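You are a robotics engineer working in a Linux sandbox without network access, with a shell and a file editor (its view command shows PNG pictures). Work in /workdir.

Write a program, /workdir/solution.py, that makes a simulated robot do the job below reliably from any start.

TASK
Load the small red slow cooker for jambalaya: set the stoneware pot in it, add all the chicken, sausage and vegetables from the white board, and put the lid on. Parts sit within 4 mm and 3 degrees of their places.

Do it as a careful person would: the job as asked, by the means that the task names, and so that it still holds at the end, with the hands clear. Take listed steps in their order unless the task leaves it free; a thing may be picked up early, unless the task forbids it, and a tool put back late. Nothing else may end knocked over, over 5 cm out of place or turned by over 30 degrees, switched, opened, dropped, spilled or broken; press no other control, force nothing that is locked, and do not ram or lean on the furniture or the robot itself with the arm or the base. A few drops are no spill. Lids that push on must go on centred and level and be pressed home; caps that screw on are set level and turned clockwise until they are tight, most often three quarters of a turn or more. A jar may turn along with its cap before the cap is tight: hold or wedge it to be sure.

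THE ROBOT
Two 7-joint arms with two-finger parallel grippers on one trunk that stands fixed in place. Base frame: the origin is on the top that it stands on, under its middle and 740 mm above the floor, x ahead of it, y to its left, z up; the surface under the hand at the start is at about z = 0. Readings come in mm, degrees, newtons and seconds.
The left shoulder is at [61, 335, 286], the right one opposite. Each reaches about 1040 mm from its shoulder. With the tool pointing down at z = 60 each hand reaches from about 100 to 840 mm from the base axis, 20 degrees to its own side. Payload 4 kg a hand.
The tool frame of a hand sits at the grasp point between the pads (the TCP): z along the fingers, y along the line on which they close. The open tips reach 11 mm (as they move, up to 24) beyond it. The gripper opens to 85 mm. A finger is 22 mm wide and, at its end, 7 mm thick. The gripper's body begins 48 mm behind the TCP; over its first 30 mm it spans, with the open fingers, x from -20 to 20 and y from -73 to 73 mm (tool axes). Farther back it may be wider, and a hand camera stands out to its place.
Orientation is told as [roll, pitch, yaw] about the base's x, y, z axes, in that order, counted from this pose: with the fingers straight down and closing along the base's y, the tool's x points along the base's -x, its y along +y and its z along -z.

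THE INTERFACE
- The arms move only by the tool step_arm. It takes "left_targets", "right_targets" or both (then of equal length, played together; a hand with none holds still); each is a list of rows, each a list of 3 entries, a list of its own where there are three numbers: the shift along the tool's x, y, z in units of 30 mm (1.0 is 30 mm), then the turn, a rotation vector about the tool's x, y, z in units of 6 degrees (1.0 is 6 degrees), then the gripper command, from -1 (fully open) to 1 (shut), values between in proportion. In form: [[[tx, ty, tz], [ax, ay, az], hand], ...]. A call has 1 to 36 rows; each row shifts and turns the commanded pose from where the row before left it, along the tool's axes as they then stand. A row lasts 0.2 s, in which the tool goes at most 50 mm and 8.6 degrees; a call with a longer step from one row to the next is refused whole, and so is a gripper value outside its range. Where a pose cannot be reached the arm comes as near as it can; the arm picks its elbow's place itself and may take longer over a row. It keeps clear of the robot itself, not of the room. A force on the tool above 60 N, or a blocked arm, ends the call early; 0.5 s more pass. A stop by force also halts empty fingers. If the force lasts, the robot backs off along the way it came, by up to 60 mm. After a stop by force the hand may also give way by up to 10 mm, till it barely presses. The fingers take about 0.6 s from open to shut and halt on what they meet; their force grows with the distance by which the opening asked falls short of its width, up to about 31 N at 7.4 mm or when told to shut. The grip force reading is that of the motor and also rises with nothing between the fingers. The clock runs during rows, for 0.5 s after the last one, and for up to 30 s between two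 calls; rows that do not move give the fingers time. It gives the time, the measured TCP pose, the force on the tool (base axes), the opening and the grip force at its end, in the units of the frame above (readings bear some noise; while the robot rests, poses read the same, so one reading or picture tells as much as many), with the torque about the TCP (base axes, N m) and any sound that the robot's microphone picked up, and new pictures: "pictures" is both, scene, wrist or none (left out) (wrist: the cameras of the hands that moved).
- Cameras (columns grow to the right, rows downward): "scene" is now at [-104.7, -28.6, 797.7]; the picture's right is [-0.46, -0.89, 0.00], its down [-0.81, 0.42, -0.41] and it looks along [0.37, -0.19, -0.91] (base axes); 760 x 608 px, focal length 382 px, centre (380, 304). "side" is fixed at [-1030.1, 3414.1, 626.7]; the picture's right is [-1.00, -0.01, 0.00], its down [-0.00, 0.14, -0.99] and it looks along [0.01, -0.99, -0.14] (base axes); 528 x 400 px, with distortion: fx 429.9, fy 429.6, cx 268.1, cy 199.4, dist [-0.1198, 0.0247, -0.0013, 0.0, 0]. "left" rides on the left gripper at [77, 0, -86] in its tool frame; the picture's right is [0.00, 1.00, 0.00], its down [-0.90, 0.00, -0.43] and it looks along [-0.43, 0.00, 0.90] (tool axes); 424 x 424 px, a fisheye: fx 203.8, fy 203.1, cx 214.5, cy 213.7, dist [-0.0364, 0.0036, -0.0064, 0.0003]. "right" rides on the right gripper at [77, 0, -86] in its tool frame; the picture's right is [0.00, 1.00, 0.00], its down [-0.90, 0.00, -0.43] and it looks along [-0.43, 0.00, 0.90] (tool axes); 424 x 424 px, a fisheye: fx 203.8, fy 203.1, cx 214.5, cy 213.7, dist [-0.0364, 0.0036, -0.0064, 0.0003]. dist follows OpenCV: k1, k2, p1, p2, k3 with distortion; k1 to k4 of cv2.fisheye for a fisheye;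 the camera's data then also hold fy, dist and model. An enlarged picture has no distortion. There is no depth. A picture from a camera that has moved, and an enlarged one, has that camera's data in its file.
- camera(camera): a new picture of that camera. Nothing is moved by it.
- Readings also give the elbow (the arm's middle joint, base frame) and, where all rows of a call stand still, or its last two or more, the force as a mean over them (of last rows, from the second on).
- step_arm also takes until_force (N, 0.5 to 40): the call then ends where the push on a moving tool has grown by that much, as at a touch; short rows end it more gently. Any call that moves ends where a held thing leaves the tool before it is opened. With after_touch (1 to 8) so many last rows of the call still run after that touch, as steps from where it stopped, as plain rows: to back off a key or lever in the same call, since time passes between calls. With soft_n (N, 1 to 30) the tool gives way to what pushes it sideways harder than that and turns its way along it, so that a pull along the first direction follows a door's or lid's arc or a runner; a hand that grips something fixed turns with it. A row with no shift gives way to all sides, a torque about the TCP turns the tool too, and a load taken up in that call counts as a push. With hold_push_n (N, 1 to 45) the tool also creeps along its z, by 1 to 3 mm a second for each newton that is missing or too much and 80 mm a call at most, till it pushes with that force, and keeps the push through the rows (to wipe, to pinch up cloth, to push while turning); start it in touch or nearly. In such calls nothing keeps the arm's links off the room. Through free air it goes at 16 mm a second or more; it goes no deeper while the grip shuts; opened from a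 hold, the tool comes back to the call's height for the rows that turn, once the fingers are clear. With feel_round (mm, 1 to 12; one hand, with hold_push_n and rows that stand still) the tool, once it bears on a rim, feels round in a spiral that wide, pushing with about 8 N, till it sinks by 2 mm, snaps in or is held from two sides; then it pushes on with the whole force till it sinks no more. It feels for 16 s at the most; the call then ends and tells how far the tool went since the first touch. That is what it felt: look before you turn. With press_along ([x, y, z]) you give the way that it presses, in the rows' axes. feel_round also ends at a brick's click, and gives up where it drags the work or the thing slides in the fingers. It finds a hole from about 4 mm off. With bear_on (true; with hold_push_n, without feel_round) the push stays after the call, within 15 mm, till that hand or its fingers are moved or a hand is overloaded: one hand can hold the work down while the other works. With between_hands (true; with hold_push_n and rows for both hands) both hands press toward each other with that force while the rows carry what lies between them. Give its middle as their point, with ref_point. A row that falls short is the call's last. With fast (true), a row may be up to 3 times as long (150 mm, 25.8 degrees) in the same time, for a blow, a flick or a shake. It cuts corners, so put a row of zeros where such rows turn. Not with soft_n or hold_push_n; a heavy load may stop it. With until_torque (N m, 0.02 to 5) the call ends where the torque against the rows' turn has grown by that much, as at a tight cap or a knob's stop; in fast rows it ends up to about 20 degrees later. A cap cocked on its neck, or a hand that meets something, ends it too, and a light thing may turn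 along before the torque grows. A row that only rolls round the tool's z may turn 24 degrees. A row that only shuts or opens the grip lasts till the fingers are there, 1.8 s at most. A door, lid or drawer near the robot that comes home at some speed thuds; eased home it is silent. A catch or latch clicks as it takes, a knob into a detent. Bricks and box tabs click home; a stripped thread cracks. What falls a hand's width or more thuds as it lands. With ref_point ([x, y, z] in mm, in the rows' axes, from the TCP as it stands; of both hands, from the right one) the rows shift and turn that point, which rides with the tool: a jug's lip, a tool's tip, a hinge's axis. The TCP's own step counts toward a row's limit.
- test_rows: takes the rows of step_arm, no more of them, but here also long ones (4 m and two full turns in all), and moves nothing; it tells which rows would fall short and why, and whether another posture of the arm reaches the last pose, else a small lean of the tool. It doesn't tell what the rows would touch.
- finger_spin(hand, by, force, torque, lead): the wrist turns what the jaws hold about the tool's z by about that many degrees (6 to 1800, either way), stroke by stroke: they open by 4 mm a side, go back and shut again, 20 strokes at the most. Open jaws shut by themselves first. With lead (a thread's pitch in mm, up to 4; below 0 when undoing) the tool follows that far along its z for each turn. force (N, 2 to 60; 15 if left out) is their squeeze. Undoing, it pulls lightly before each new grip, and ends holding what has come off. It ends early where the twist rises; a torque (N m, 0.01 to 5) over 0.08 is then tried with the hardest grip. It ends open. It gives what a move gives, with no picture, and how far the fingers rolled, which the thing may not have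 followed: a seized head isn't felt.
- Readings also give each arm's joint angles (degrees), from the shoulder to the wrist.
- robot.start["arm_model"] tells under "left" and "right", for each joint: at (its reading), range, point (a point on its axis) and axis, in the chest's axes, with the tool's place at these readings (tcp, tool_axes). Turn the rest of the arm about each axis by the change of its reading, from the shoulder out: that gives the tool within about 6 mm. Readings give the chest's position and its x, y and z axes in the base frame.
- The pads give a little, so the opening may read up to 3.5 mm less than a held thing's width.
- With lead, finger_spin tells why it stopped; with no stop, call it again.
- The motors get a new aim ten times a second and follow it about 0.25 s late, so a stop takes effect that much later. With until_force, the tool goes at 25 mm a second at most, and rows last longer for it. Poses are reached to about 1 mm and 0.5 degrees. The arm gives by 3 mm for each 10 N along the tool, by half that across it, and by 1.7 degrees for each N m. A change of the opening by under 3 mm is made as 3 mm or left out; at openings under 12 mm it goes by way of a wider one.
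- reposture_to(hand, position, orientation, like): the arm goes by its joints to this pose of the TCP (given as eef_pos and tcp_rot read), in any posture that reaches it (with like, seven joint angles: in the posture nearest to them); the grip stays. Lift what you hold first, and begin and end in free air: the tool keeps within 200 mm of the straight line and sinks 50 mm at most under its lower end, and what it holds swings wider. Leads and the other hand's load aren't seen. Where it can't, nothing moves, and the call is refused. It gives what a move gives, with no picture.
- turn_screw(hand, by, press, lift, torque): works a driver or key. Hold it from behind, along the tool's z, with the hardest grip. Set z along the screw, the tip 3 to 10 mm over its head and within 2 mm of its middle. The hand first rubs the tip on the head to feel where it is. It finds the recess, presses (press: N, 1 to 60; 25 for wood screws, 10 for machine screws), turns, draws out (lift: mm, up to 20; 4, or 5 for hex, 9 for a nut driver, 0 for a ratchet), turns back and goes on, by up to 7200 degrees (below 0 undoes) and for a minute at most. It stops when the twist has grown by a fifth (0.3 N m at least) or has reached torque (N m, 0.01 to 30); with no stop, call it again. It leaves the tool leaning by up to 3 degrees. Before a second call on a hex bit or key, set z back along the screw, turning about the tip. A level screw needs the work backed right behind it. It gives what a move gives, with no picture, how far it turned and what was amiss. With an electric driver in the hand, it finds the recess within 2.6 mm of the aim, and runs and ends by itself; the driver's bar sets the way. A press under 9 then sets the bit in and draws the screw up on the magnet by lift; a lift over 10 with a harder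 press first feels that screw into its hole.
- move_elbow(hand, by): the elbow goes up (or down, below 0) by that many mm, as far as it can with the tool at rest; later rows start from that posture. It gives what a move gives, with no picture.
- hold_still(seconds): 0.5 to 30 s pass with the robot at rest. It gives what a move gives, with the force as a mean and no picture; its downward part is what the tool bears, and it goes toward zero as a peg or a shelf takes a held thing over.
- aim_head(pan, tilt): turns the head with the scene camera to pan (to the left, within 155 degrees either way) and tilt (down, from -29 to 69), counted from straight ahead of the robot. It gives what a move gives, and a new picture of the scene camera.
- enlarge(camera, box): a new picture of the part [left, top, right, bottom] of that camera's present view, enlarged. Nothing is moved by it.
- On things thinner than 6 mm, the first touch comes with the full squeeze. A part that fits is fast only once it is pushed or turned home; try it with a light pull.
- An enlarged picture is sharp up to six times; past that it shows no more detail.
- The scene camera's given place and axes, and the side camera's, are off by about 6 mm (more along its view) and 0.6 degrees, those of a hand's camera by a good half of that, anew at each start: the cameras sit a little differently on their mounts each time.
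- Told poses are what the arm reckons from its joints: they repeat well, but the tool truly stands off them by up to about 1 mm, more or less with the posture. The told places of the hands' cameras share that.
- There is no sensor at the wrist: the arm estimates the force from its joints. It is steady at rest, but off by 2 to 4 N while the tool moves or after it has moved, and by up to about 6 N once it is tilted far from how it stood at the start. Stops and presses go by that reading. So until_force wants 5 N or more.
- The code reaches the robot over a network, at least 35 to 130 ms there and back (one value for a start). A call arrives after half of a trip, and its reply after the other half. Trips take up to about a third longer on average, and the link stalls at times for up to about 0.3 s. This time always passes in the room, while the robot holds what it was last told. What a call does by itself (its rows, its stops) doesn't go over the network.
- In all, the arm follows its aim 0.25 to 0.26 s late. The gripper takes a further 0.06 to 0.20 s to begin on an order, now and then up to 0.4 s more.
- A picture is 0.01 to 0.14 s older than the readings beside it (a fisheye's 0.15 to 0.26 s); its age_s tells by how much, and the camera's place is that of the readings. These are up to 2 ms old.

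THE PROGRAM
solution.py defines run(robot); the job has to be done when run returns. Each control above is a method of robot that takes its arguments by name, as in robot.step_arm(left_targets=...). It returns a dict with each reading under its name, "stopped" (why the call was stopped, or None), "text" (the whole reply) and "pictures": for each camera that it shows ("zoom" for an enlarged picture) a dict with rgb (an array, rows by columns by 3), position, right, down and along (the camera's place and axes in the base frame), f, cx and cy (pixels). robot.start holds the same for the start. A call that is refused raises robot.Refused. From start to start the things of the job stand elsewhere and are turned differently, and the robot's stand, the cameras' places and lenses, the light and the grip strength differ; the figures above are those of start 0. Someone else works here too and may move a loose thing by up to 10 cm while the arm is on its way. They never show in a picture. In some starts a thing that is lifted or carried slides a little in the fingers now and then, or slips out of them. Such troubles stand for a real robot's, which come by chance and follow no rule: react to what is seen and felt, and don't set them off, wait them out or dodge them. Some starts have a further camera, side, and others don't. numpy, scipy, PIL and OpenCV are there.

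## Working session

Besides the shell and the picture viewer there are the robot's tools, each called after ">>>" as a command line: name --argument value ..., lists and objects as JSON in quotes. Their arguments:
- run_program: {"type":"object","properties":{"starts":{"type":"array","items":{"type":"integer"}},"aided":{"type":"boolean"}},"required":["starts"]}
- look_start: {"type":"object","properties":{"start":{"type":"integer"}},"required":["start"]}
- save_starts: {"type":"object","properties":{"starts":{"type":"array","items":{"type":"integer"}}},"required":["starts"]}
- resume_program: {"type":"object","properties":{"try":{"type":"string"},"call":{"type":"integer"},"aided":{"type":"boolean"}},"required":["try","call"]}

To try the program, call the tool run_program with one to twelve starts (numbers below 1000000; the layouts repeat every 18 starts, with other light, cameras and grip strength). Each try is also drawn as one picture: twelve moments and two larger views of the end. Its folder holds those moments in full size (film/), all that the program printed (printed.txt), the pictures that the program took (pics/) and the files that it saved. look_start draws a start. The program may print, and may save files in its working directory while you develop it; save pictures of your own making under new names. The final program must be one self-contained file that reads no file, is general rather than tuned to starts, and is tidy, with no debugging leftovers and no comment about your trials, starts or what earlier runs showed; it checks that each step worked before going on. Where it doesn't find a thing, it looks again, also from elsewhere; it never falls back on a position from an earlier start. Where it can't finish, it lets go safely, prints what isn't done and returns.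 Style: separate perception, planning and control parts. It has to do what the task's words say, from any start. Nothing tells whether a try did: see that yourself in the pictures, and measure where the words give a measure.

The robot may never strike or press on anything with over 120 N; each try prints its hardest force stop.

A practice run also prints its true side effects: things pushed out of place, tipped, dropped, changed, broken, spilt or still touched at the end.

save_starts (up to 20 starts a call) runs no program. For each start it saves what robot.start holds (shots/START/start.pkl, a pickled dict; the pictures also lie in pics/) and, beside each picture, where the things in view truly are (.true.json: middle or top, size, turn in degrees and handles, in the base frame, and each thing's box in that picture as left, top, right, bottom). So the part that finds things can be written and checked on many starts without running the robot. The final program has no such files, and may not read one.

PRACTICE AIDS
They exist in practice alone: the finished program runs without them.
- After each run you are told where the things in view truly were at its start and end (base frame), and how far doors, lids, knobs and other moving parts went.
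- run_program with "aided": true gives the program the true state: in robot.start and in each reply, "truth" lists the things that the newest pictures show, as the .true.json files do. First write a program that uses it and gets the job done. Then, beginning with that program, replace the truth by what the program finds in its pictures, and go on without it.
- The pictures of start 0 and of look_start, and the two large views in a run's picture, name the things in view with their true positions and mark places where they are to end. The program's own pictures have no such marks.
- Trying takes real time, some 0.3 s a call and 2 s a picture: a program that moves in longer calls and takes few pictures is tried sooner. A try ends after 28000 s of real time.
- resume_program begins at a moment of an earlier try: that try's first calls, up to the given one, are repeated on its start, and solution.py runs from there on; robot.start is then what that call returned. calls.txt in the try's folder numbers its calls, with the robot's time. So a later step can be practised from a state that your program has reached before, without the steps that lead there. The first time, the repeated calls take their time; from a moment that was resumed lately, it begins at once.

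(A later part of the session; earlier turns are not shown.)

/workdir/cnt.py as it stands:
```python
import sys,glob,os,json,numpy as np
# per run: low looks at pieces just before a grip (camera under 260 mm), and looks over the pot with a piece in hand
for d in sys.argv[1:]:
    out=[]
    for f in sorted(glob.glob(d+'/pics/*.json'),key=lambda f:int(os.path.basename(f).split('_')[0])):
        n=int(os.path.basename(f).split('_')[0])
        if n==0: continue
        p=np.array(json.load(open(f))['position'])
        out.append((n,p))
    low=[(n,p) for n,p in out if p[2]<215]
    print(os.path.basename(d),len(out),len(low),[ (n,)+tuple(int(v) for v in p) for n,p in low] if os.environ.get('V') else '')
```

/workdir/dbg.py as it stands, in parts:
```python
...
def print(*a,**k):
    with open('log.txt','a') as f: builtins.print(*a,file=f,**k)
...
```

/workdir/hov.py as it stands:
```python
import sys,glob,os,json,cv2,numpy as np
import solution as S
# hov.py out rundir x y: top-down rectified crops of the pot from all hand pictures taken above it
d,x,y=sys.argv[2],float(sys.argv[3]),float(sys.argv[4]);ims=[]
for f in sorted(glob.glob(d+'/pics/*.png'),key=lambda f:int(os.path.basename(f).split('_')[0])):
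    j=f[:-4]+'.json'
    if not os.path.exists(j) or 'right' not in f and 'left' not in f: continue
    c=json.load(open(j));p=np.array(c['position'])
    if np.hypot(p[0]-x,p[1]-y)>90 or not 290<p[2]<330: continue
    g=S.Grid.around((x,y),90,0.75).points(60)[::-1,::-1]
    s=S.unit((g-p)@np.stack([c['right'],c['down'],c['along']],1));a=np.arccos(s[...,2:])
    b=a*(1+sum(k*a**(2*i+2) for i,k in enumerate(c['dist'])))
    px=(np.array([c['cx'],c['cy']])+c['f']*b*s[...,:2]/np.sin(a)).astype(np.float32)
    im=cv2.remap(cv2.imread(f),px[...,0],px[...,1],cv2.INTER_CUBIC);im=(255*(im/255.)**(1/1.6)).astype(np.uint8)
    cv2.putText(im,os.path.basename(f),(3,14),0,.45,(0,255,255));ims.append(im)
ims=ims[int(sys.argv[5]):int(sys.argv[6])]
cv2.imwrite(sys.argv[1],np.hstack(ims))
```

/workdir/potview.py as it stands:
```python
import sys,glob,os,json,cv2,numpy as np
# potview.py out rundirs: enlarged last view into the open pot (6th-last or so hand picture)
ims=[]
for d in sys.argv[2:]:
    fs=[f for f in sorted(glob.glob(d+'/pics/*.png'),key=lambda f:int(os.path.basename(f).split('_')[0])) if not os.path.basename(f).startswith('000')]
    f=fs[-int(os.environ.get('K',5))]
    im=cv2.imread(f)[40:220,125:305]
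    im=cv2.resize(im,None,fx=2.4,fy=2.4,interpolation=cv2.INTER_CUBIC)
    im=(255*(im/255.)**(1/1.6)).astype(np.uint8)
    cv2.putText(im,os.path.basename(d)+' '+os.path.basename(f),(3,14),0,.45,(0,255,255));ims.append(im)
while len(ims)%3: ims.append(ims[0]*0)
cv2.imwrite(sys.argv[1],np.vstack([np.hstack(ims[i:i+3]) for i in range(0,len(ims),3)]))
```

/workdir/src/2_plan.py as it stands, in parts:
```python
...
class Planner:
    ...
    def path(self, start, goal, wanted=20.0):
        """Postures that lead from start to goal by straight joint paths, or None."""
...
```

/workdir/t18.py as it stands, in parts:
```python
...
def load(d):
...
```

>>> run_program --starts '[354,355,356,357,358,359]'

```text
start 354: the program ran to its end; ended at 967 s after 589 calls; force stops 0; side effects: none; picture: runs/074_start354/film.png
truly, at the start (base frame, mm): small red slow cooker middle [340.0, -136.0, 59.0], turned -93.0 degrees; black stoneware pot middle [293.0, -460.0, 48.0], turned -38.0 degrees; chicken piece middle [284.0, 243.0, 20.0], turned -39.0 degrees; chicken piece middle [478.0, 161.0, 12.0], turned 15.0 degrees; tomato chunk middle [488.0, 233.0, 10.0], turned -109.0 degrees; tomato chunk middle [367.0, 180.0, 18.0], turned 11.0 degrees; celery piece middle [266.0, 45.0, 17.0], turned 9.0 degrees; celery piece middle [134.0, 98.0, 9.0], turned -76.0 degrees; bell pepper piece middle [133.0, 228.0, 9.0], turned 15.0 degrees; onion wedge middle [54.0, 68.0, 10.0], turned 17.0 degrees; sausage piece middle [237.0, 177.0, 20.0], turned 59.0 degrees; sausage piece middle [115.0, -116.0, 12.0], turned 99.0 degrees; sausage piece middle [316.0, 90.0, 20.0], turned 98.0 degrees; small glass lid middle [537.0, -8.0, 26.0], turned -85.0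 degrees; white cutting board middle [306.0, 148.0, 4.0], turned -90.0 degrees; cooked shrimp middle [359.0, 359.0, 16.0], turned -10.0 degrees
truly, at the end (base frame, mm): small red slow cooker middle [340.0, -136.0, 59.0], turned -93.0 degrees; black stoneware pot middle [330.0, -137.0, 84.0], turned -93.0 degrees; chicken piece middle [353.0, -175.0, 54.0], turned -60.0 degrees; chicken piece middle [320.0, -116.0, 54.0], turned -59.0 degrees; tomato chunk middle [332.0, -179.0, 77.0], turned 176.0 degrees; tomato chunk middle [326.0, -202.0, 57.0], turned 76.0 degrees; celery piece middle [335.0, -156.0, 56.0], turned -149.0 degrees; celery piece middle [298.0, -77.0, 54.0], turned -150.0 degrees; bell pepper piece middle [312.0, -147.0, 58.0], turned 148.0 degrees; onion wedge middle [307.0, -180.0, 52.0], turned -146.0 degrees; sausage piece middle [353.0, -99.0, 54.0], turned -23.0 degrees; sausage piece middle [381.0, -137.0, 54.0], turned 31.0 degrees; sausage piece middle [287.0, -137.0, 54.0], turned 104.0 degrees; small glass lid middle [330.0, -136.0, 150.0], turned -85.0 degrees; cooked shrimp middle [269.0, 525.0, 16.0], turned -20.0 degrees; cooked shrimp middle [268.0, 442.0, 16.0], turned 20.0 degrees
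truly, parts that move: small cooker dial turns from 0 (shut) to 180 (open) degrees: 0 at the start, 0 to 0 on the way, 0 at the end
The cooker is loaded.

start 355: the program ran to its end; ended at 1013 s after 624 calls; force stops 0; side effects: none; picture: runs/074_start355/film.png
truly, at the start (base frame, mm): small red slow cooker middle [310.0, -291.0, 59.0], turned -84.0 degrees; black stoneware pot middle [387.0, -570.0, 48.0], turned 2.0 degrees; chicken piece middle [325.0, 147.0, 12.0], turned 179.0 degrees; chicken piece middle [81.0, -46.0, 12.0], turned 12.0 degrees; tomato chunk middle [129.0, 9.0, 10.0], turned 155.0 degrees; tomato chunk middle [414.0, 18.0, 14.0], turned -142.0 degrees; celery piece middle [100.0, -163.0, 9.0], turned -38.0 degrees; celery piece middle [353.0, -39.0, 17.0], turned 81.0 degrees; bell pepper piece middle [336.0, -92.0, 17.0], turned 75.0 degrees; onion wedge middle [411.0, -42.0, 15.0], turned -152.0 degrees; sausage piece middle [298.0, 83.0, 20.0], turned 105.0 degrees; sausage piece middle [85.0, 93.0, 12.0], turned -178.0 degrees; sausage piece middle [476.0, -6.0, 12.0], turned -52.0 degrees; small glass lid middle [582.0, -147.0, 26.0], turned 93.0 degrees; jambalaya leaflet middle [643.0, -478.0, 133.0], turned -89.0 degrees; shrimp platter leaflet middle [642.0, 185.0, 133.0], turned -90.0 degrees
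truly, at the end (base frame, mm): small red slow cooker middle [310.0, -291.0, 59.0], turned -84.0 degrees; black stoneware pot middle [303.0, -292.0, 84.0], turned -84.0 degrees; chicken piece middle [305.0, -336.0, 54.0], turned -174.0 degrees; chicken piece middle [299.0, -276.0, 54.0], turned -28.0 degrees; tomato chunk middle [326.0, -295.0, 60.0], turned -165.0 degrees; tomato chunk middle [354.0, -292.0, 74.0], turned -173.0 degrees; celery piece middle [370.0, -292.0, 54.0], turned -89.0 degrees; celery piece middle [278.0, -299.0, 60.0], turned 64.0 degrees; bell pepper piece middle [281.0, -252.0, 74.0], turned 119.0 degrees; sausage piece middle [342.0, -315.0, 54.0], turned -19.0 degrees; sausage piece middle [308.0, -241.0, 54.0], turned -125.0 degrees; sausage piece middle [341.0, -269.0, 54.0], turned -120.0 degrees; small glass lid middle [302.0, -292.0, 150.0], turned 94.0 degrees; small cooker dial middle [182.0, -304.0, 49.0], turned to 0.0 degrees (shut 0.0, open 180.0); blue shrimp platter middle [368.0, 580.0, 12.0], turned -90.0 degrees
truly, parts that move: small cooker dial turns from 0 (shut) to 180 (open) degrees: 0 at the start, 0 to 0 on the way, 0 at the end
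The cooker is loaded.

start 356: the program ran to its end; ended at 1086 s after 700 calls; force stops 0; side effects: none; picture: runs/074_start356/film.png
truly, at the start (base frame, mm): small red slow cooker middle [351.0, -252.0, 59.0], turned -90.0 degrees; black stoneware pot middle [372.0, -535.0, 48.0], turned -10.0 degrees; chicken piece middle [272.0, 181.0, 18.0], turned 81.0 degrees; chicken piece middle [394.0, 28.0, 20.0], turned -76.0 degrees; tomato chunk middle [492.0, 76.0, 10.0], turned -117.0 degrees; tomato chunk middle [453.0, 135.0, 10.0], turned 8.0 degrees; celery piece middle [464.0, 189.0, 9.0], turned 45.0 degrees; celery piece middle [263.0, 81.0, 17.0], turned -60.0 degrees; bell pepper piece middle [106.0, 45.0, 9.0], turned -7.0 degrees; onion wedge middle [141.0, 199.0, 10.0], turned -101.0 degrees; sausage piece middle [216.0, 145.0, 20.0], turned 168.0 degrees; sausage piece middle [329.0, -23.0, 20.0], turned 23.0 degrees; sausage piece middle [175.0, -206.0, 12.0], turned 47.0 degrees; small glass lid middle [576.0, -101.0, 26.0], turned -99.0 degrees; shrimp platter leaflet middle [642.0, 235.0, 133.0], turned -90.0 degrees; jambalaya leaflet middle [642.0, -440.0, 133.0], turned -90.0 degrees
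truly, at the end (base frame, mm): small red slow cooker middle [351.0, -252.0, 59.0], turned -90.0 degrees; black stoneware pot middle [343.0, -253.0, 84.0], turned -91.0 degrees; chicken piece middle [320.0, -281.0, 54.0], turned 40.0 degrees; chicken piece middle [381.0, -232.0, 54.0], turned -151.0 degrees; tomato chunk middle [304.0, -232.0, 76.0], turned -120.0 degrees; tomato chunk middle [344.0, -319.0, 58.0], turned 87.0 degrees; celery piece middle [360.0, -273.0, 71.0], turned 56.0 degrees; celery piece middle [340.0, -244.0, 58.0], turned 92.0 degrees; bell pepper piece middle [359.0, -274.0, 51.0], turned 1.0 degrees; onion wedge middle [391.0, -277.0, 52.0], turned 175.0 degrees; sausage piece middle [299.0, -254.0, 54.0], turned 168.0 degrees; sausage piece middle [320.0, -217.0, 54.0], turned -33.0 degrees; sausage piece middle [373.0, -306.0, 54.0], turned -104.0 degrees; small glass lid middle [343.0, -254.0, 150.0], turned -99.0 degrees; small cooker dial middle [222.0, -251.0, 49.0], turned to 0.0 degrees (shut 0.0, open 180.0); cooked shrimp middle [270.0, 421.0, 16.0], turned -19.0 degrees
truly, parts that move: small cooker dial turns from 0 (shut) to 180 (open) degrees: 0 at the start, 0 to 0 on the way, 0 at the end
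The cooker is loaded.

start 357: the program ran to its end; ended at 997 s after 645 calls; force stops 0; side effects: none; picture: runs/074_start357/film.png
truly, at the start (base frame, mm): small red slow cooker middle [356.0, -190.0, 59.0], turned -90.0 degrees; black stoneware pot middle [343.0, -520.0, 48.0], turned 151.0 degrees; chicken piece middle [306.0, 68.0, 20.0], turned -7.0 degrees; chicken piece middle [282.0, 244.0, 12.0], turned 33.0 degrees; tomato chunk middle [414.0, 221.0, 10.0], turned -88.0 degrees; tomato chunk middle [476.0, 121.0, 10.0], turned 101.0 degrees; celery piece middle [411.0, 105.0, 14.0], turned 100.0 degrees; celery piece middle [123.0, -57.0, 9.0], turned -4.0 degrees; bell pepper piece middle [205.0, 270.0, 13.0], turned -85.0 degrees; onion wedge middle [237.0, 80.0, 18.0], turned 134.0 degrees; sausage piece middle [88.0, 103.0, 12.0], turned -58.0 degrees; sausage piece middle [490.0, 193.0, 12.0], turned 28.0 degrees; sausage piece middle [145.0, 97.0, 12.0], turned 123.0 degrees; small glass lid middle [528.0, -25.0, 26.0], turned -90.0 degrees; shrimp platter leaflet middle [642.0, 285.0, 133.0], turned -90.0 degrees; cooked shrimp middle [449.0, 309.0, 16.0], turned -5.0 degrees
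truly, at the end (base frame, mm): small red slow cooker middle [356.0, -190.0, 59.0], turned -90.0 degrees; black stoneware pot middle [347.0, -189.0, 84.0], turned 89.0 degrees; chicken piece middle [344.0, -144.0, 54.0], turned -90.0 degrees; chicken piece middle [366.0, -188.0, 54.0], turned -81.0 degrees; tomato chunk middle [384.0, -183.0, 78.0], turned -108.0 degrees; tomato chunk middle [350.0, -183.0, 78.0], turned 170.0 degrees; celery piece middle [376.0, -154.0, 59.0], turned 72.0 degrees; celery piece middle [341.0, -200.0, 52.0], turned -72.0 degrees; bell pepper piece middle [400.0, -183.0, 59.0], turned -89.0 degrees; onion wedge middle [388.0, -217.0, 52.0], turned 128.0 degrees; sausage piece middle [309.0, -168.0, 54.0], turned -39.0 degrees; sausage piece middle [310.0, -211.0, 54.0], turned 63.0 degrees; sausage piece middle [346.0, -234.0, 54.0], turned 35.0 degrees; small glass lid middle [347.0, -189.0, 150.0], turned -90.0 degrees; cooked shrimp middle [269.0, 475.0, 16.0], turned -20.0 degrees; small cooker dial middle [227.0, -190.0, 49.0], turned to 0.0 degrees (shut 0.0, open 180.0)
truly, parts that move: small cooker dial turns from 0 (shut) to 180 (open) degrees: 0 at the start, 0 to 0 on the way, 0 at the end
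The cooker is loaded.

start 358: the program ran to its end; ended at 962 s after 613 calls; force stops 0; side effects: none; picture: runs/074_start358/film.png
truly, at the start (base frame, mm): small red slow cooker middle [228.0, -102.0, 59.0], turned 97.0 degrees; black stoneware pot middle [343.0, -413.0, 48.0], turned 168.0 degrees; chicken piece middle [254.0, 338.0, 16.0], turned -53.0 degrees; chicken piece middle [121.0, 135.0, 12.0], turned 172.0 degrees; tomato chunk middle [421.0, 216.0, 15.0], turned -27.0 degrees; tomato chunk middle [482.0, 311.0, 10.0], turned -156.0 degrees; celery piece middle [223.0, 284.0, 17.0], turned 175.0 degrees; celery piece middle [234.0, 78.0, 17.0], turned -2.0 degrees; bell pepper piece middle [447.0, -210.0, 9.0], turned -12.0 degrees; onion wedge middle [474.0, 237.0, 10.0], turned -77.0 degrees; sausage piece middle [89.0, 217.0, 12.0], turned 66.0 degrees; sausage piece middle [283.0, 96.0, 20.0], turned -81.0 degrees; sausage piece middle [307.0, 330.0, 16.0], turned 56.0 degrees; small glass lid middle [542.0, 59.0, 26.0], turned -82.0 degrees; cocktail sauce cup middle [448.0, 573.0, 26.0], turned -90.0 degrees; shrimp platter leaflet middle [642.0, 385.0, 133.0], turned -90.0 degrees
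truly, at the end (base frame, mm): small red slow cooker middle [228.0, -102.0, 59.0], turned 97.0 degrees; black stoneware pot middle [237.0, -101.0, 84.0], turned 97.0 degrees; chicken piece middle [239.0, -57.0, 54.0], turned -89.0 degrees; chicken piece middle [282.0, -98.0, 54.0], turned -180.0 degrees; tomato chunk middle [181.0, -99.0, 59.0], turned 15.0 degrees; tomato chunk middle [193.0, -126.0, 73.0], turned -152.0 degrees; celery piece middle [237.0, -146.0, 75.0], turned 180.0 degrees; celery piece middle [188.0, -76.0, 58.0], turned 91.0 degrees; bell pepper piece middle [210.0, -68.0, 59.0], turned 117.0 degrees; onion wedge middle [199.0, -119.0, 52.0], turned -129.0 degrees; sausage piece middle [223.0, -96.0, 54.0], turned 140.0 degrees; sausage piece middle [259.0, -139.0, 54.0], turned -135.0 degrees; sausage piece middle [208.0, -150.0, 54.0], turned 26.0 degrees; small glass lid middle [238.0, -101.0, 150.0], turned -82.0 degrees; cooked shrimp middle [269.0, 575.0, 16.0], turned -20.0 degrees; cooked shrimp middle [268.0, 492.0, 16.0], turned 20.0 degrees
truly, parts that move: small cooker dial turns from 0 (shut) to 180 (open) degrees: 0 at the start, 0 to 0 on the way, 0 at the end
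The cooker is loaded.

start 359: the program ran to its end; ended at 1047 s after 653 calls; force stops 0; side effects: none; picture: runs/074_start359/film.png
truly, at the start (base frame, mm): small red slow cooker middle [235.0, -592.0, 59.0], turned -171.0 degrees; black stoneware pot middle [304.0, -911.0, 48.0], turned 144.0 degrees; chicken piece middle [298.0, -335.0, 20.0], turned 14.0 degrees; chicken piece middle [375.0, -219.0, 20.0], turned 110.0 degrees; tomato chunk middle [442.0, -194.0, 10.0], turned 71.0 degrees; tomato chunk middle [261.0, -407.0, 18.0], turned 0.0 degrees; celery piece middle [192.0, -321.0, 13.0], turned -118.0 degrees; celery piece middle [464.0, -298.0, 9.0], turned -164.0 degrees; bell pepper piece middle [159.0, -156.0, 9.0], turned -89.0 degrees; onion wedge middle [451.0, -615.0, 10.0], turned 113.0 degrees; sausage piece middle [123.0, -222.0, 12.0], turned -87.0 degrees; sausage piece middle [387.0, -337.0, 20.0], turned 145.0 degrees; sausage piece middle [262.0, -209.0, 20.0], turned 135.0 degrees; small glass lid middle [605.0, -450.0, 26.0], turned -81.0 degrees; cooked shrimp middle [359.0, -91.0, 16.0], turned -10.0 degrees; cooked shrimp middle [358.0, -7.0, 16.0], turned 10.0 degrees
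truly, at the end (base frame, mm): small red slow cooker middle [235.0, -592.0, 59.0], turned -171.0 degrees; black stoneware pot middle [233.0, -586.0, 84.0], turned -171.0 degrees; chicken piece middle [276.0, -607.0, 54.0], turned -28.0 degrees; chicken piece middle [254.0, -546.0, 54.0], turned 58.0 degrees; tomato chunk middle [265.0, -576.0, 59.0], turned 20.0 degrees; tomato chunk middle [222.0, -612.0, 73.0], turned -66.0 degrees; celery piece middle [265.0, -644.0, 53.0], turned -151.0 degrees; celery piece middle [256.0, -628.0, 74.0], turned 115.0 degrees; bell pepper piece middle [240.0, -608.0, 60.0], turned 83.0 degrees; onion wedge middle [235.0, -584.0, 52.0], turned 148.0 degrees; sausage piece middle [230.0, -639.0, 54.0], turned -163.0 degrees; sausage piece middle [195.0, -608.0, 54.0], turned 89.0 degrees; sausage piece middle [201.0, -566.0, 54.0], turned 18.0 degrees; small glass lid middle [233.0, -584.0, 150.0], turned -81.0 degrees; small cooker dial middle [214.0, -464.0, 49.0], turned to 0.0 degrees (shut 0.0, open 180.0)
truly, parts that move: small cooker dial turns from 0 (shut) to 180 (open) degrees: 0 at the start, 0 to 0 on the way, 0 at the end
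The cooker is loaded.
```

```bash
cd /workdir && export OMP_NUM_THREADS=1; python potview.py pv.png runs/072_start343 runs/072_start344 runs/072_start346 runs/073_start350 runs/073_start352 runs/073_start353 runs/074_start355; python cnt.py runs/072_* runs/073_* runs/074_*;  V=1 python cnt.py runs/072_start344
```

```text
072_start342 67 12 
072_start343 64 10 
072_start344 126 12 
072_start345 68 12 
072_start346 90 13 
072_start347 70 11 
073_start348 68 13 
073_start349 66 13 
073_start350 71 11 
073_start351 69 12 
073_start352 72 15 
073_start353 68 10 
074_start354 65 10 
074_start355 84 10 
074_start356 71 14 
074_start357 67 12 
074_start358 64 11 
074_start359 74 11 
072_start344 126 12 [(190, 246, -158, 139), (234, 226, -52, 180), (261, 292, -95, 206), (305, 343, -68, 206), (343, 289, -89, 206), (393, 202, -19, 198), (439, 333, -147, 206), (479, 332, -217, 205), (517, 169, -88, 154), (563, 424, -136, 205), (606, 474, -108, 197), (647, 382, 66, 205)]
```

View /workdir/pv.png

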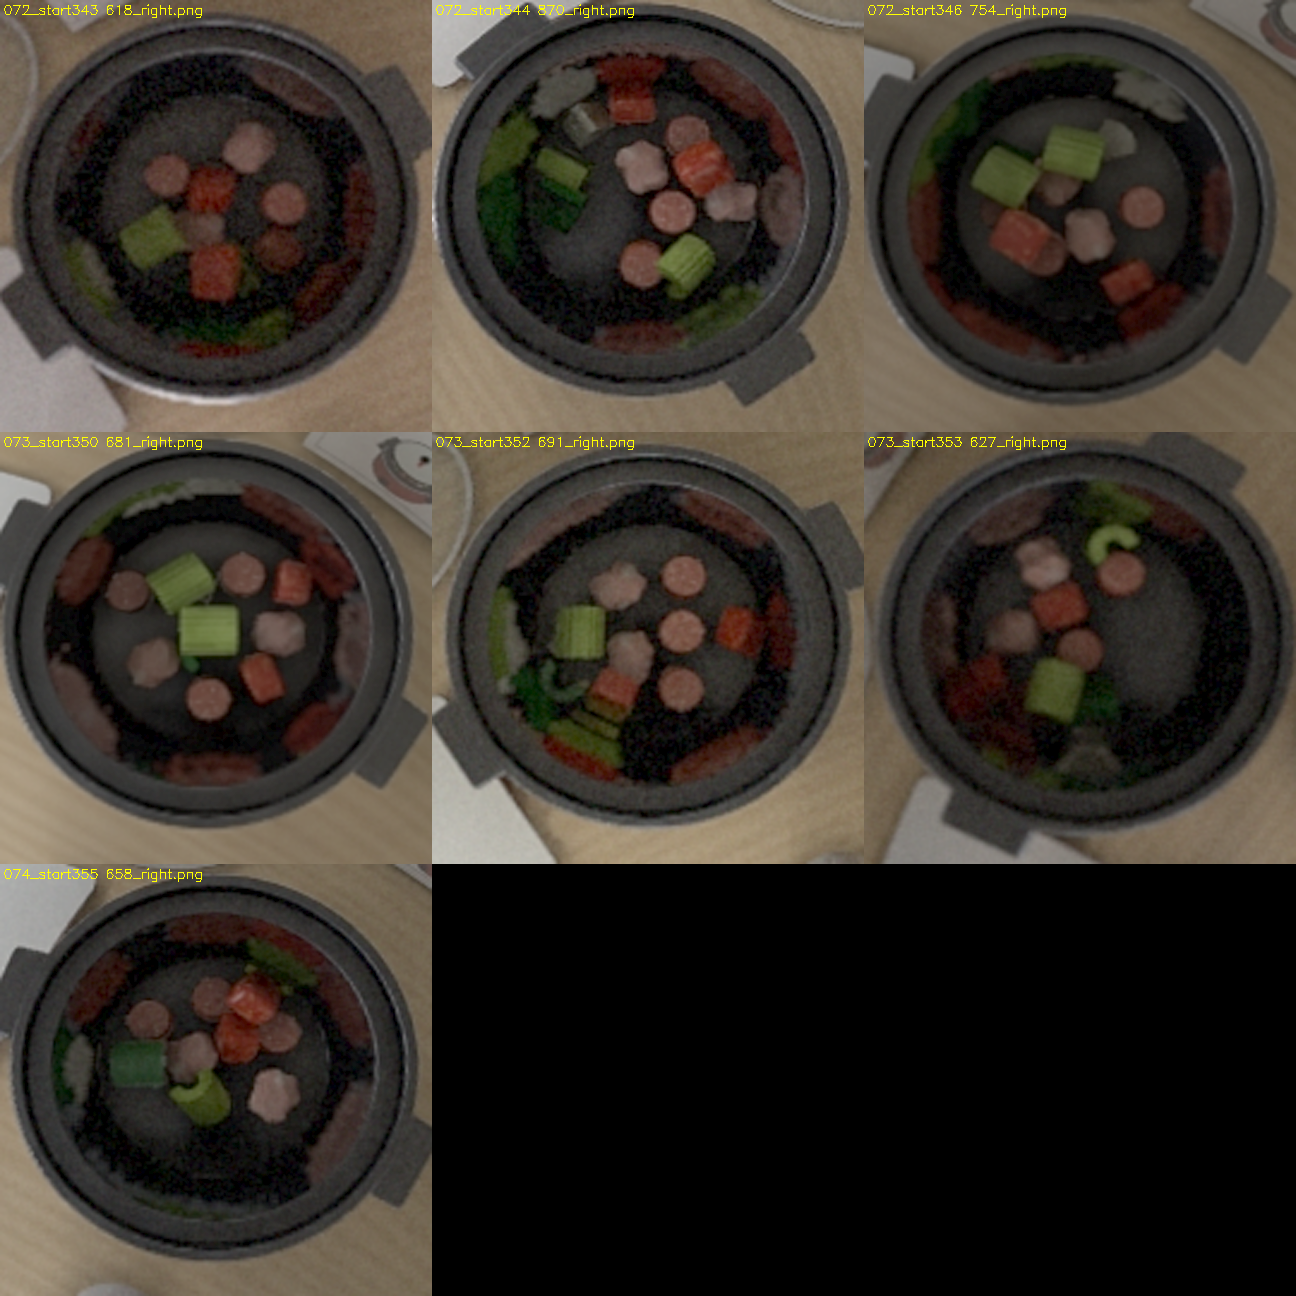

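```bash
cd /workdir && export OMP_NUM_THREADS=1; python hov.py h1.png runs/072_start343 349 -140 6 10; python hov.py h2.png runs/072_start346 348 -290 6 10; python hov.py h3.png runs/073_start352 347 -290 6 10;  python hov.py h4.png runs/073_start353 292 -284 6 10;  python hov.py h5.png runs/074_start355 303 -292 6 10; python - <<'E'
import cv2,numpy as np
a=[cv2.imread(f'h{i}.png') for i in range(1,6)]
w=max(i.shape[1] for i in a)
cv2.imwrite('h.png',np.vstack([np.pad(i,((0,0),(0,w-i.shape[1]),(0,0))) for i in a]))
E
python - <<'E'
import glob,os,json,numpy as np
for d in ('072_start344','072_start346','074_start355','069_start329'):
    s=''
    for f in sorted(glob.glob(f'runs/{d}/pics/*.json'),key=lambda f:int(os.path.basename(f).split('_')[0])):
        n=int(os.path.basename(f).split('_')[0])
        if n==0: continue
        p=json.load(open(f))['position']
        s+=('S' if p[2]>440 else f' {n}@{p[2]:.0f}')
    print(d,s)
E
```

```text
072_start344 SSSSSSSSSSSS 57@342 60@402 64@402 68@343 72@342 77@223SSSSSSSSSS 125@342 128@402 131@402 139@342 142@342 148@224 160@292 171@377 182@378 186@230 190@139 221@312 230@236 234@181 248@312 257@236 261@206 292@311 301@236 305@207 336@218 339@235 343@207 380@311 389@234 393@198 427@312 435@235 439@207 466@311 475@235 479@206 503@312 513@236 517@154 551@311 559@236 563@206 594@311 602@236 606@197 634@311 643@236 647@206 682@311SSSSSSSSSSSS 729@378 732@240 736@231 743@296SSSSSSSSSS 788@387 791@386 794@387 797@378 800@241 804@231 811@296SSSSSSSSSSSS 861@386 864@387 867@386 870@378 873@240 877@231 883@296 890@365
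072_start346 SSSSSSSSSS 45@342 48@402 52@402 60@342 64@341 69@224 83@292 95@378 107@378 110@235 115@198 131@312 140@234 144@199 164@311 173@236 177@206 209@311 218@235 222@206 253@311 262@235 266@198 302@311 310@236 315@206 343@311 352@235 356@198 382@311 395@234 398@235 402@206 432@311 441@236 446@198 477@312 485@235 489@212 526@225 529@236 533@201 563@213 566@236 604@229 607@312 616@235 620@198 651@313SSSSSSSSSS 696@378 699@241 703@231SSSSSSSSSS 745@387 748@386 751@387 754@377 757@240 761@231 767@296 773@364
074_start355 SSSSSSSSSS 47@343 50@402 54@402 62@342 66@342 71@224 84@293 97@377 109@378 112@235 117@217 145@311 154@235 159@199 176@310 185@236 190@198 221@311 230@235 234@206 267@310 279@236 283@198 312@311 321@235 325@198 341@311 349@235 353@206 380@311 388@235 392@154 424@312 432@235 436@205 461@311 470@236 474@217 506@312 515@235 519@198 551@210 554@312SSSSSSSSSS 601@378 604@240 608@231SSSSSSSSSS 649@386 652@387 655@387 658@377 662@241 666@231 672@296 678@365
069_start329 SSSSSSSSSS 46@342 49@402 53@403 62@342 66@342 71@224 84@293 97@378 100@236 105@206 135@311 144@235 149@180 160@312 169@236 174@155 203@312 219@234 230@235 233@235 238@179 270@311 283@236 287@198 317@312 329@236 333@206 363@312 372@236 376@199 404@312 413@235 417@198 448@312 457@236 461@207 494@312 503@236 507@180 535@192 538@236 542@180 572@312 580@235 584@206 622@312SSSSSSSSSS 665@377 668@241 672@232SSSSSSSSSS 713@387 716@387 719@387 723@378 726@240 730@232 736@296 743@365
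```

View /workdir/h.png

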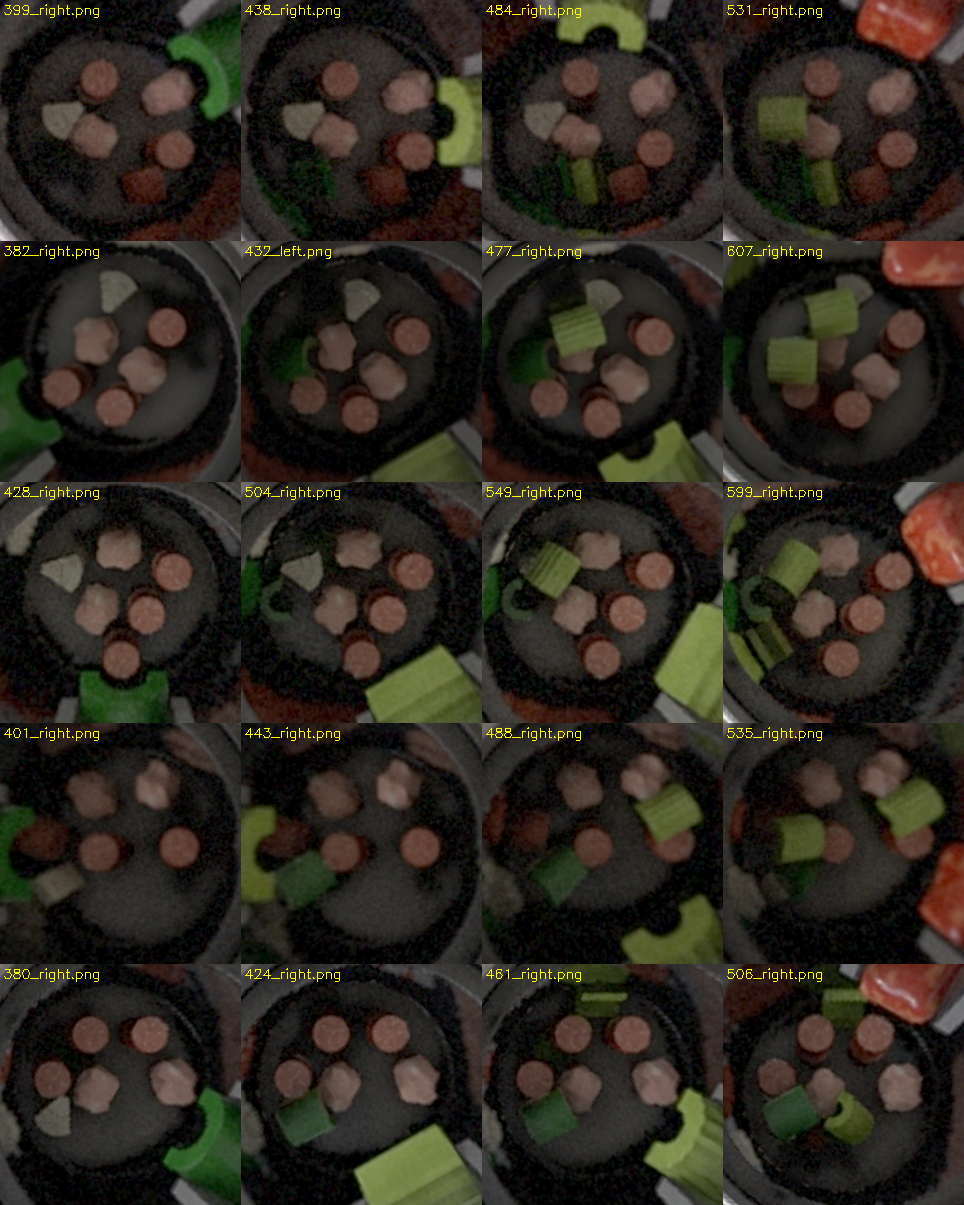

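```bash
cd /workdir && python - <<'E'
import cv2,glob,os,numpy as np
rows=[]
for d,ns in (('072_start344',(72,77,142,148,732,736,743)),('072_start344',(788,800,804,811,861,873,890)),('072_start346',(699,703,745,748,757,761,773)),('074_start355',(604,608,649,652,662,666,678)),('069_start329',(668,672,713,716,726,730,743))):
    ims=[]
    for n in ns:
        f=glob.glob(f'runs/{d}/pics/{n:03d}_*.png')[0]
        im=cv2.resize(cv2.imread(f)[20:340,50:370],(240,240),interpolation=cv2.INTER_AREA)
        im=(255*(im/255.)**(1/1.3)).astype(np.uint8)
        cv2.putText(im,d[-3:]+' '+os.path.basename(f),(3,14),0,.45,(0,255,255));ims.append(im)
    rows.append(np.hstack(ims))
cv2.imwrite('h.png',np.vstack(rows))
E
show(){ sed -n "$2,$3p" runs/$1/calls.txt | awk '{printf "%s:%.1f:%s ", $1, $2-p, substr($4,1,1); p=$2} END{print "\n"}'; }; show 072_start344 60 85; show 072_start344 686 716; show 072_start344 752 776;  show 072_start346 655 678; show 074_start355 565 588; show 069_start329 625 650
```

```text
60:93.5:s 61:1.2:h 62:0.1:c 63:3.1:s 64:0.9:s 65:2.5:r 66:2.5:r 67:2.4:r 68:1.2:h 69:0.1:c 70:3.0:s 71:1.1:h 72:0.2:c 73:2.7:s 74:1.1:h 75:0.2:c 76:2.9:s 77:1.1:h 78:0.2:c 79:3.4:r 80:3.0:r 81:2.2:r 82:2.4:r 83:1.1:h 84:0.1:c 85:3.4:s 

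686:1105.5:s 687:4.8:s 688:7.1:s 689:1.7:s 690:1.8:s 691:5.5:s 692:3.3:s 693:1.2:h 694:0.1:c 695:3.3:s 696:1.2:h 697:0.1:c 698:3.8:s 699:1.2:h 700:0.1:c 701:2.4:s 702:1.2:h 703:0.1:c 704:3.7:r 705:2.9:r 706:2.9:r 707:2.4:r 708:2.3:r 709:1.2:h 710:0.1:c 711:2.7:s 712:1.1:h 713:0.1:c 714:2.9:s 715:1.1:h 716:0.2:c 

752:1226.3:s 753:4.8:s 754:7.1:s 755:1.6:s 756:1.9:s 757:6.8:s 758:5.1:s 759:1.1:h 760:0.1:c 761:2.7:s 762:1.2:h 763:0.1:c 764:2.8:s 765:1.2:h 766:0.1:c 767:2.3:s 768:1.1:h 769:0.1:c 770:3.4:r 771:2.9:r 772:2.9:r 773:5.3:s 774:1.2:h 775:0.1:c 776:2.3:s 

655:1057.3:h 656:0.1:c 657:2.5:s 658:1.1:h 659:0.1:c 660:2.4:s 661:1.0:h 662:0.1:c 663:2.3:s 664:1.1:h 665:0.0:c 666:5.3:s 667:6.4:s 668:1.1:h 669:0.1:c 670:2.0:s 671:1.1:h 672:0.1:c 673:2.6:s 674:1.1:h 675:0.1:c 676:2.3:s 677:1.1:h 678:0.1:c 

565:915.6:s 566:1.1:h 567:0.1:c 568:2.4:s 569:1.1:h 570:0.1:c 571:2.1:s 572:1.1:h 573:0.0:c 574:5.3:s 575:5.7:s 576:1.1:h 577:0.1:c 578:2.9:s 579:1.1:h 580:0.1:c 581:3.2:s 582:1.1:h 583:0.1:c 584:2.3:s 585:1.1:h 586:0.1:c 587:2.9:s 588:1.1:h 

625:1047.8:c 626:3.1:s 627:1.2:h 628:0.1:c 629:2.9:s 630:1.1:h 631:0.2:c 632:2.8:s 633:1.2:h 634:0.2:c 635:5.2:s 636:4.9:s 637:1.1:h 638:0.2:c 639:2.1:s 640:1.2:h 641:0.1:c 642:2.4:s 643:1.2:h 644:0.1:c 645:2.7:s 646:1.2:h 647:0.1:c 648:2.5:s 649:1.1:h 650:0.2:c 
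```

View /workdir/h.png

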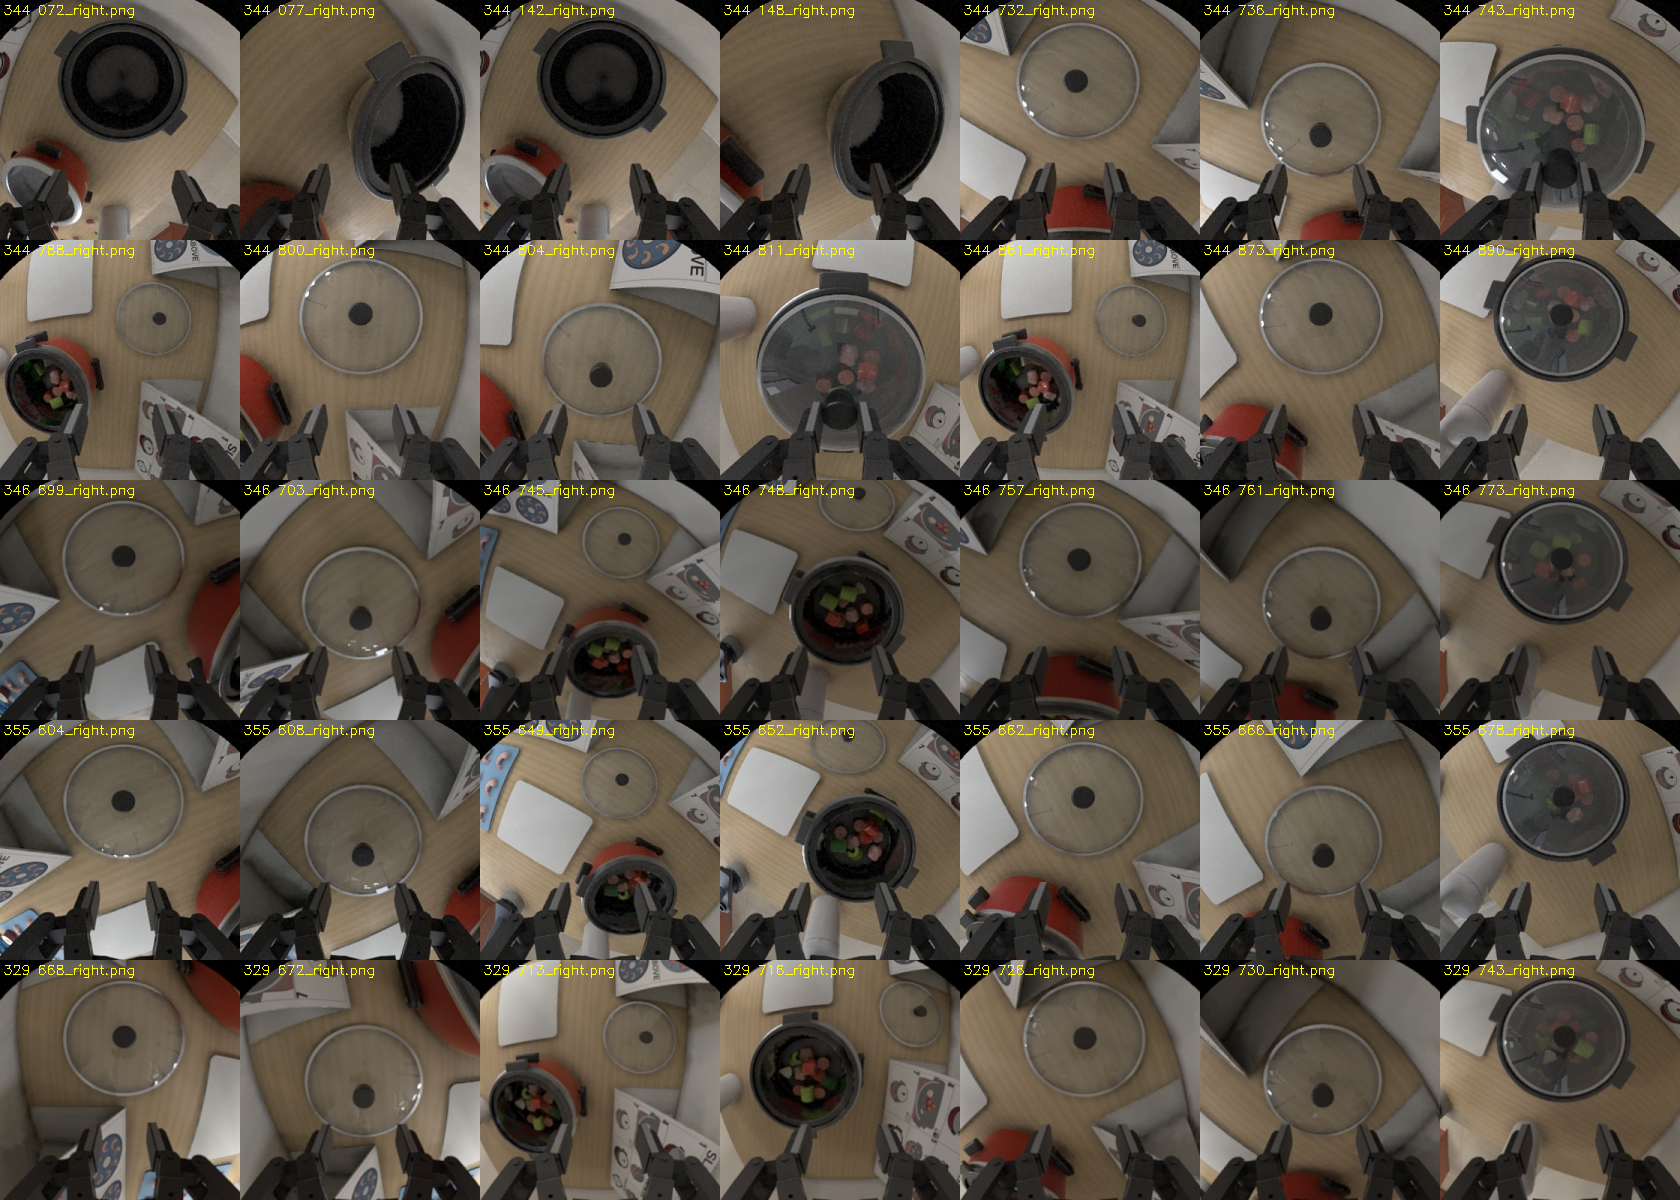

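```bash
cd /workdir && cat > cl.py <<'E'
import sys,glob,os
d,a,b=sys.argv[1],int(sys.argv[2]),int(sys.argv[3])
rows=[l.split() for l in open(f'runs/{d}/calls.txt')]
pics=[n for n in sorted(int(os.path.basename(f).split('_')[0]) for f in glob.glob(f'runs/{d}/pics/*.png')) if n]
k=0;out=[];on=False;p=0
for r in rows:
    t=float(r[1]);s=f'{r[0]}:{t-p:.1f}{r[3][0]}';p=t
    if r[3]=='camera':
        s=f'[{r[0]} PIC{pics[k]}]';on=a<=pics[k]<b;k+=1
    if on: out.append(s)
print(d,' '.join(out[:34]),'\n')
E
python cl.py 072_start344 77 110; python cl.py 072_start344 148 171; python cl.py 072_start344 736 760; python cl.py 072_start344 804 830; python cl.py 072_start344 877 900; python cl.py 072_start346 703 725; python cl.py 072_start346 761 780; python cl.py 074_start355 608 630; python cl.py 069_start329 672 700; grep -n "def lid_routes" -A22 src/2_plan.py; cat exph.py; grep -n "def watch" -A14 dbg.py
```

```text
072_start344 [62 PIC77] 63:3.1s 64:0.9s 65:2.5r 66:2.5r 67:2.4r 68:1.2h [69 PIC86] 70:3.0s 71:1.1h [72 PIC89] 73:2.7s 74:1.1h [75 PIC93] 76:2.9s 77:1.1h [78 PIC96] 79:3.4r 80:3.0r 81:2.2r 82:2.4r 83:1.1h [84 PIC104] 85:3.4s 86:1.1h [87 PIC107] 88:2.6s 89:1.1h 

072_start344 [122 PIC148] 123:4.5s 124:1.8s 125:1.6s 126:2.9s 127:2.2s 128:2.0s 129:2.1s 130:2.2s 131:1.2h [132 PIC160] 133:4.9s 134:4.9s 135:2.2s 136:7.8s 137:2.5s 138:1.8s 139:2.6s 140:1.1h 

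072_start344 [678 PIC736] 679:1.7s 680:2.2s 681:1.8s 682:6.3s 683:1.1h [684 PIC743] 685:3.0s 686:1.3s 687:4.8s 688:7.1s 689:1.7s 690:1.8s 691:5.5s 692:3.3s 693:1.2h [694 PIC753] 695:3.3s 696:1.2h [697 PIC756] 698:3.8s 699:1.2h [700 PIC759] 701:2.4s 702:1.2h 

072_start344 [744 PIC804] 745:1.5s 746:2.2s 747:1.5s 748:6.2s 749:1.1h [750 PIC811] 751:3.0s 752:1.3s 753:4.8s 754:7.1s 755:1.6s 756:1.9s 757:6.8s 758:5.1s 759:1.1h [760 PIC821] 761:2.7s 762:1.2h [763 PIC824] 764:2.8s 765:1.2h [766 PIC827] 767:2.3s 768:1.1h 

072_start344 [815 PIC877] 816:1.5s 817:2.2s 818:1.7s 819:6.2s 820:1.1h [821 PIC883] 822:3.3s 823:1.4s 824:1.6s 825:1.8s 826:1.1h [827 PIC890] 828:4.8s 

072_start346 [647 PIC703] 648:1.5s 649:2.1s 650:1.8s 651:1.8s 652:1.8s 653:6.3s 654:3.3s 655:1.0h [656 PIC713] 657:2.5s 658:1.1h [659 PIC716] 660:2.4s 661:1.0h [662 PIC719] 663:2.3s 664:1.1h [665 PIC722] 666:5.3s 667:6.4s 668:1.1h 

072_start346 [703 PIC761] 704:1.4s 705:2.3s 706:1.6s 707:6.0s 708:1.1h [709 PIC767] 710:3.4s 711:1.7s 712:1.6s 713:1.7s 714:1.1h [715 PIC773] 716:4.4s 

074_start355 [555 PIC608] 556:1.4s 557:2.3s 558:1.7s 559:1.9s 560:1.7s 561:5.6s 562:3.2s 563:1.1h [564 PIC617] 565:2.5s 566:1.1h [567 PIC620] 568:2.4s 569:1.1h [570 PIC623] 571:2.1s 572:1.1h [573 PIC626] 574:5.3s 575:5.7s 576:1.1h 

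069_start329 [616 PIC672] 617:1.7s 618:2.2s 619:2.1s 620:1.6s 621:1.8s 622:5.7s 623:3.4s 624:1.1h [625 PIC681] 626:3.1s 627:1.2h [628 PIC685] 629:2.9s 630:1.1h [631 PIC688] 632:2.8s 633:1.2h [634 PIC691] 635:5.2s 636:4.9s 637:1.1h [638 PIC695] 639:2.1s 640:1.2h [641 PIC698] 642:2.4s 643:1.2h 

496:def lid_routes(lid, pot):
497-    """Ways to carry the lid by its knob: before the grip, the grip, aloft, over the pot, on the pot."""
498-    routes, costs = [], []
499-    to_tcp = (LID_TOP - 15 + tip_reach(2 * KNOB_R)) * UP
500-    for yaw, twist in itertools.product(range(0, 360, 20), (-60, -30, 0, 30, 60)):
501-        grip = Pose(lid.centre + to_tcp, pointing_down(yaw))
502-        seated = Pose(pot.centre + POT_LEDGE * UP + to_tcp, pointing_down(yaw + twist))
503-        over = seated.shifted(26 * UP)
504-        routes.append([backed(grip, 85), grip, Pose(at_height(grip.p, over.p[2]), grip.R), over, seated])
505-        costs.append(0.04 * abs(twist))
506-    return routes, costs
507-
508-
509-def righting_routes(knob, pot, place):
510-    """Ways to lay a leaning lid flat at a place: before the grip, the grip, three poses aloft, down."""
511-    out, tilts = unit((knob - pot.centre) * [1, 1, 0]), np.radians(np.arange(53))
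512-    tilt = np.degrees(np.interp(knob[2], LID_R * np.sin(tilts) + KNOB_MIDDLE * np.cos(tilts), tilts))
513-    axis, over = np.cross(UP, out), at_height(place, knob[2] + 25)
514-    routes, costs = [], []
515-    for askew, flip in itertools.product((0, 15, 30), (0, 180)):
516-        R = turn(axis, tilt - askew) @ pointing_down(bearing(out) + flip)
517-        grip = backed(Pose(knob, R), tip_reach(2 * KNOB_R) - 6)
518-        moved = grip.shifted(over - knob)

KEEP={'arm_model': {'left': {'at': [7.49, 20.66, -29.94, 84.45, 10.4, 77.68, 141.96], 'range': [[-175.0, 175.0], [-126.0, 126.0], [-175.0, 175.0], [2.0, 145.0], [-175.0, 175.0], [-117.0, 117.0], [-175.0, 175.0]], 'point': [[60.0, 330.0, -128.3], [60.7, 335.3, 0.0], [135.1, 332.0, 196.9], [205.1, 317.2, 394.9], [361.7, 186.6, 351.4], [443.1, 122.7, 328.7], [442.9, 122.6, 161.3]], 'axis': [[0.0, 0.0, -1.0], [0.1304, 0.9915, 0.0], [0.3499, -0.046, 0.9357], [0.576, 0.7983, -0.1761], [0.7692, -0.6022, -0.2139], [0.6165, 0.7874, 0.0002], [-0.0002, 0.0005, -1.0]], 'slides': [False, False, False, False, False, False, False], 'tcp': [442.9, 122.7, 19.2], 'tool_axes': [[-1.0, 0.0004, 0.0002], [0.0004, 1.0, 0.0005], [-0.0002, 0.0005, -1.0]]}, 'right': {'at': [-37.58, 19.58, -74.91, 90.22, 18.81, 84.76, 141.82], 'range': [[-175.0, 175.0], [-126.0, 126.0], [-175.0, 175.0], [2.0, 145.0], [-175.0, 175.0], [-117.0, 117.0], [-175.0, 175.0]], 'point': [[60.0, -330.0, -128.3], [56.7, -334.3, 0.0], [108.7, -382.3, 198.3], [161.0, -420.4, 398.5], [320.4, -287.1, 381.7], [403.2, -221.7, 372.0], [402.9, -221.2, 204.6]], 'axis': [[0.0, 0.0, 1.0], [0.6099, 0.7925, 0.0], [-0.2655, 0.2044, -0.9422], [-0.5621, 0.7612, 0.3235], [-0.7823, -0.6163, 0.0908], [-0.6187, 0.7857, 0.0026], [0.0013, -0.0023, 1.0]], 'slides': [False, False, False,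 False, False, False, False], 'tcp': [402.7, -220.9, 62.6], 'tool_axes': [[-1.0, -0.0006, 0.0013], [-0.0006, 1.0, 0.0023], [-0.0013, 0.0023, -1.0]]}}, 'chest axes': [[1.0, 0.0004, 0.0], [-0.0004, 1.0, 0.0], [0.0, 0.0, 1.0]], 'chest position': [-0.0, -0.1, 285.8]}
class Proxy:
    def __init__(s,robot):
        s.r=robot;s.Refused=robot.Refused
        s.start={**KEEP,**robot.hold_still(seconds=0.5)}
        s.start['pictures']={h:robot.camera(camera=h)['pictures'][h] for h in SIDES}
    def __getattr__(s,n): return getattr(s.r,n)
def find_walls(views): return (741.,-697.)
10:def watch(link,control,reply):
11-    link.n=getattr(link,'n',0)+1
12-    if reply.get("pictures"): link.seen=reply;link.pics=getattr(link,"pics",[])+[link.n]
13-    x=extra(reply) if control!='camera' else ''
14-    if x and 'as much as was asked' not in x: print('    !',link.n,control,x[:260])
15-def check(job,what,v):
16-    r=job.link.seen;n={'cooker':'slow cooker','pot':'stoneware','lid':'small glass','piece':''}[what]
17-    T=truth(r,n);out=f'  {what} {v.centre} {getattr(v,"yaw",None) and round(v.yaw,1)}'
18-    if T:
19-        t=min(T,key=lambda t:level_distance(t['centre'],v.centre));c=np.array(t['centre'],float)
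20-        if what=='cooker': c=c+8*heading(t['yaw']-90)
21-        out+=f" TRUE {t['name']} err {(v.centre-c)[:2]} z {t['foot_top_z']} yaw {t['yaw']} tilt {t['tilt']}"
22-        if getattr(v,'yaw',None) is not None: out+=f" yawerr {wrap(v.yaw-t['yaw'],180):.1f}"
23-    if T or what!='piece': print(out)
24-def report(job):
```

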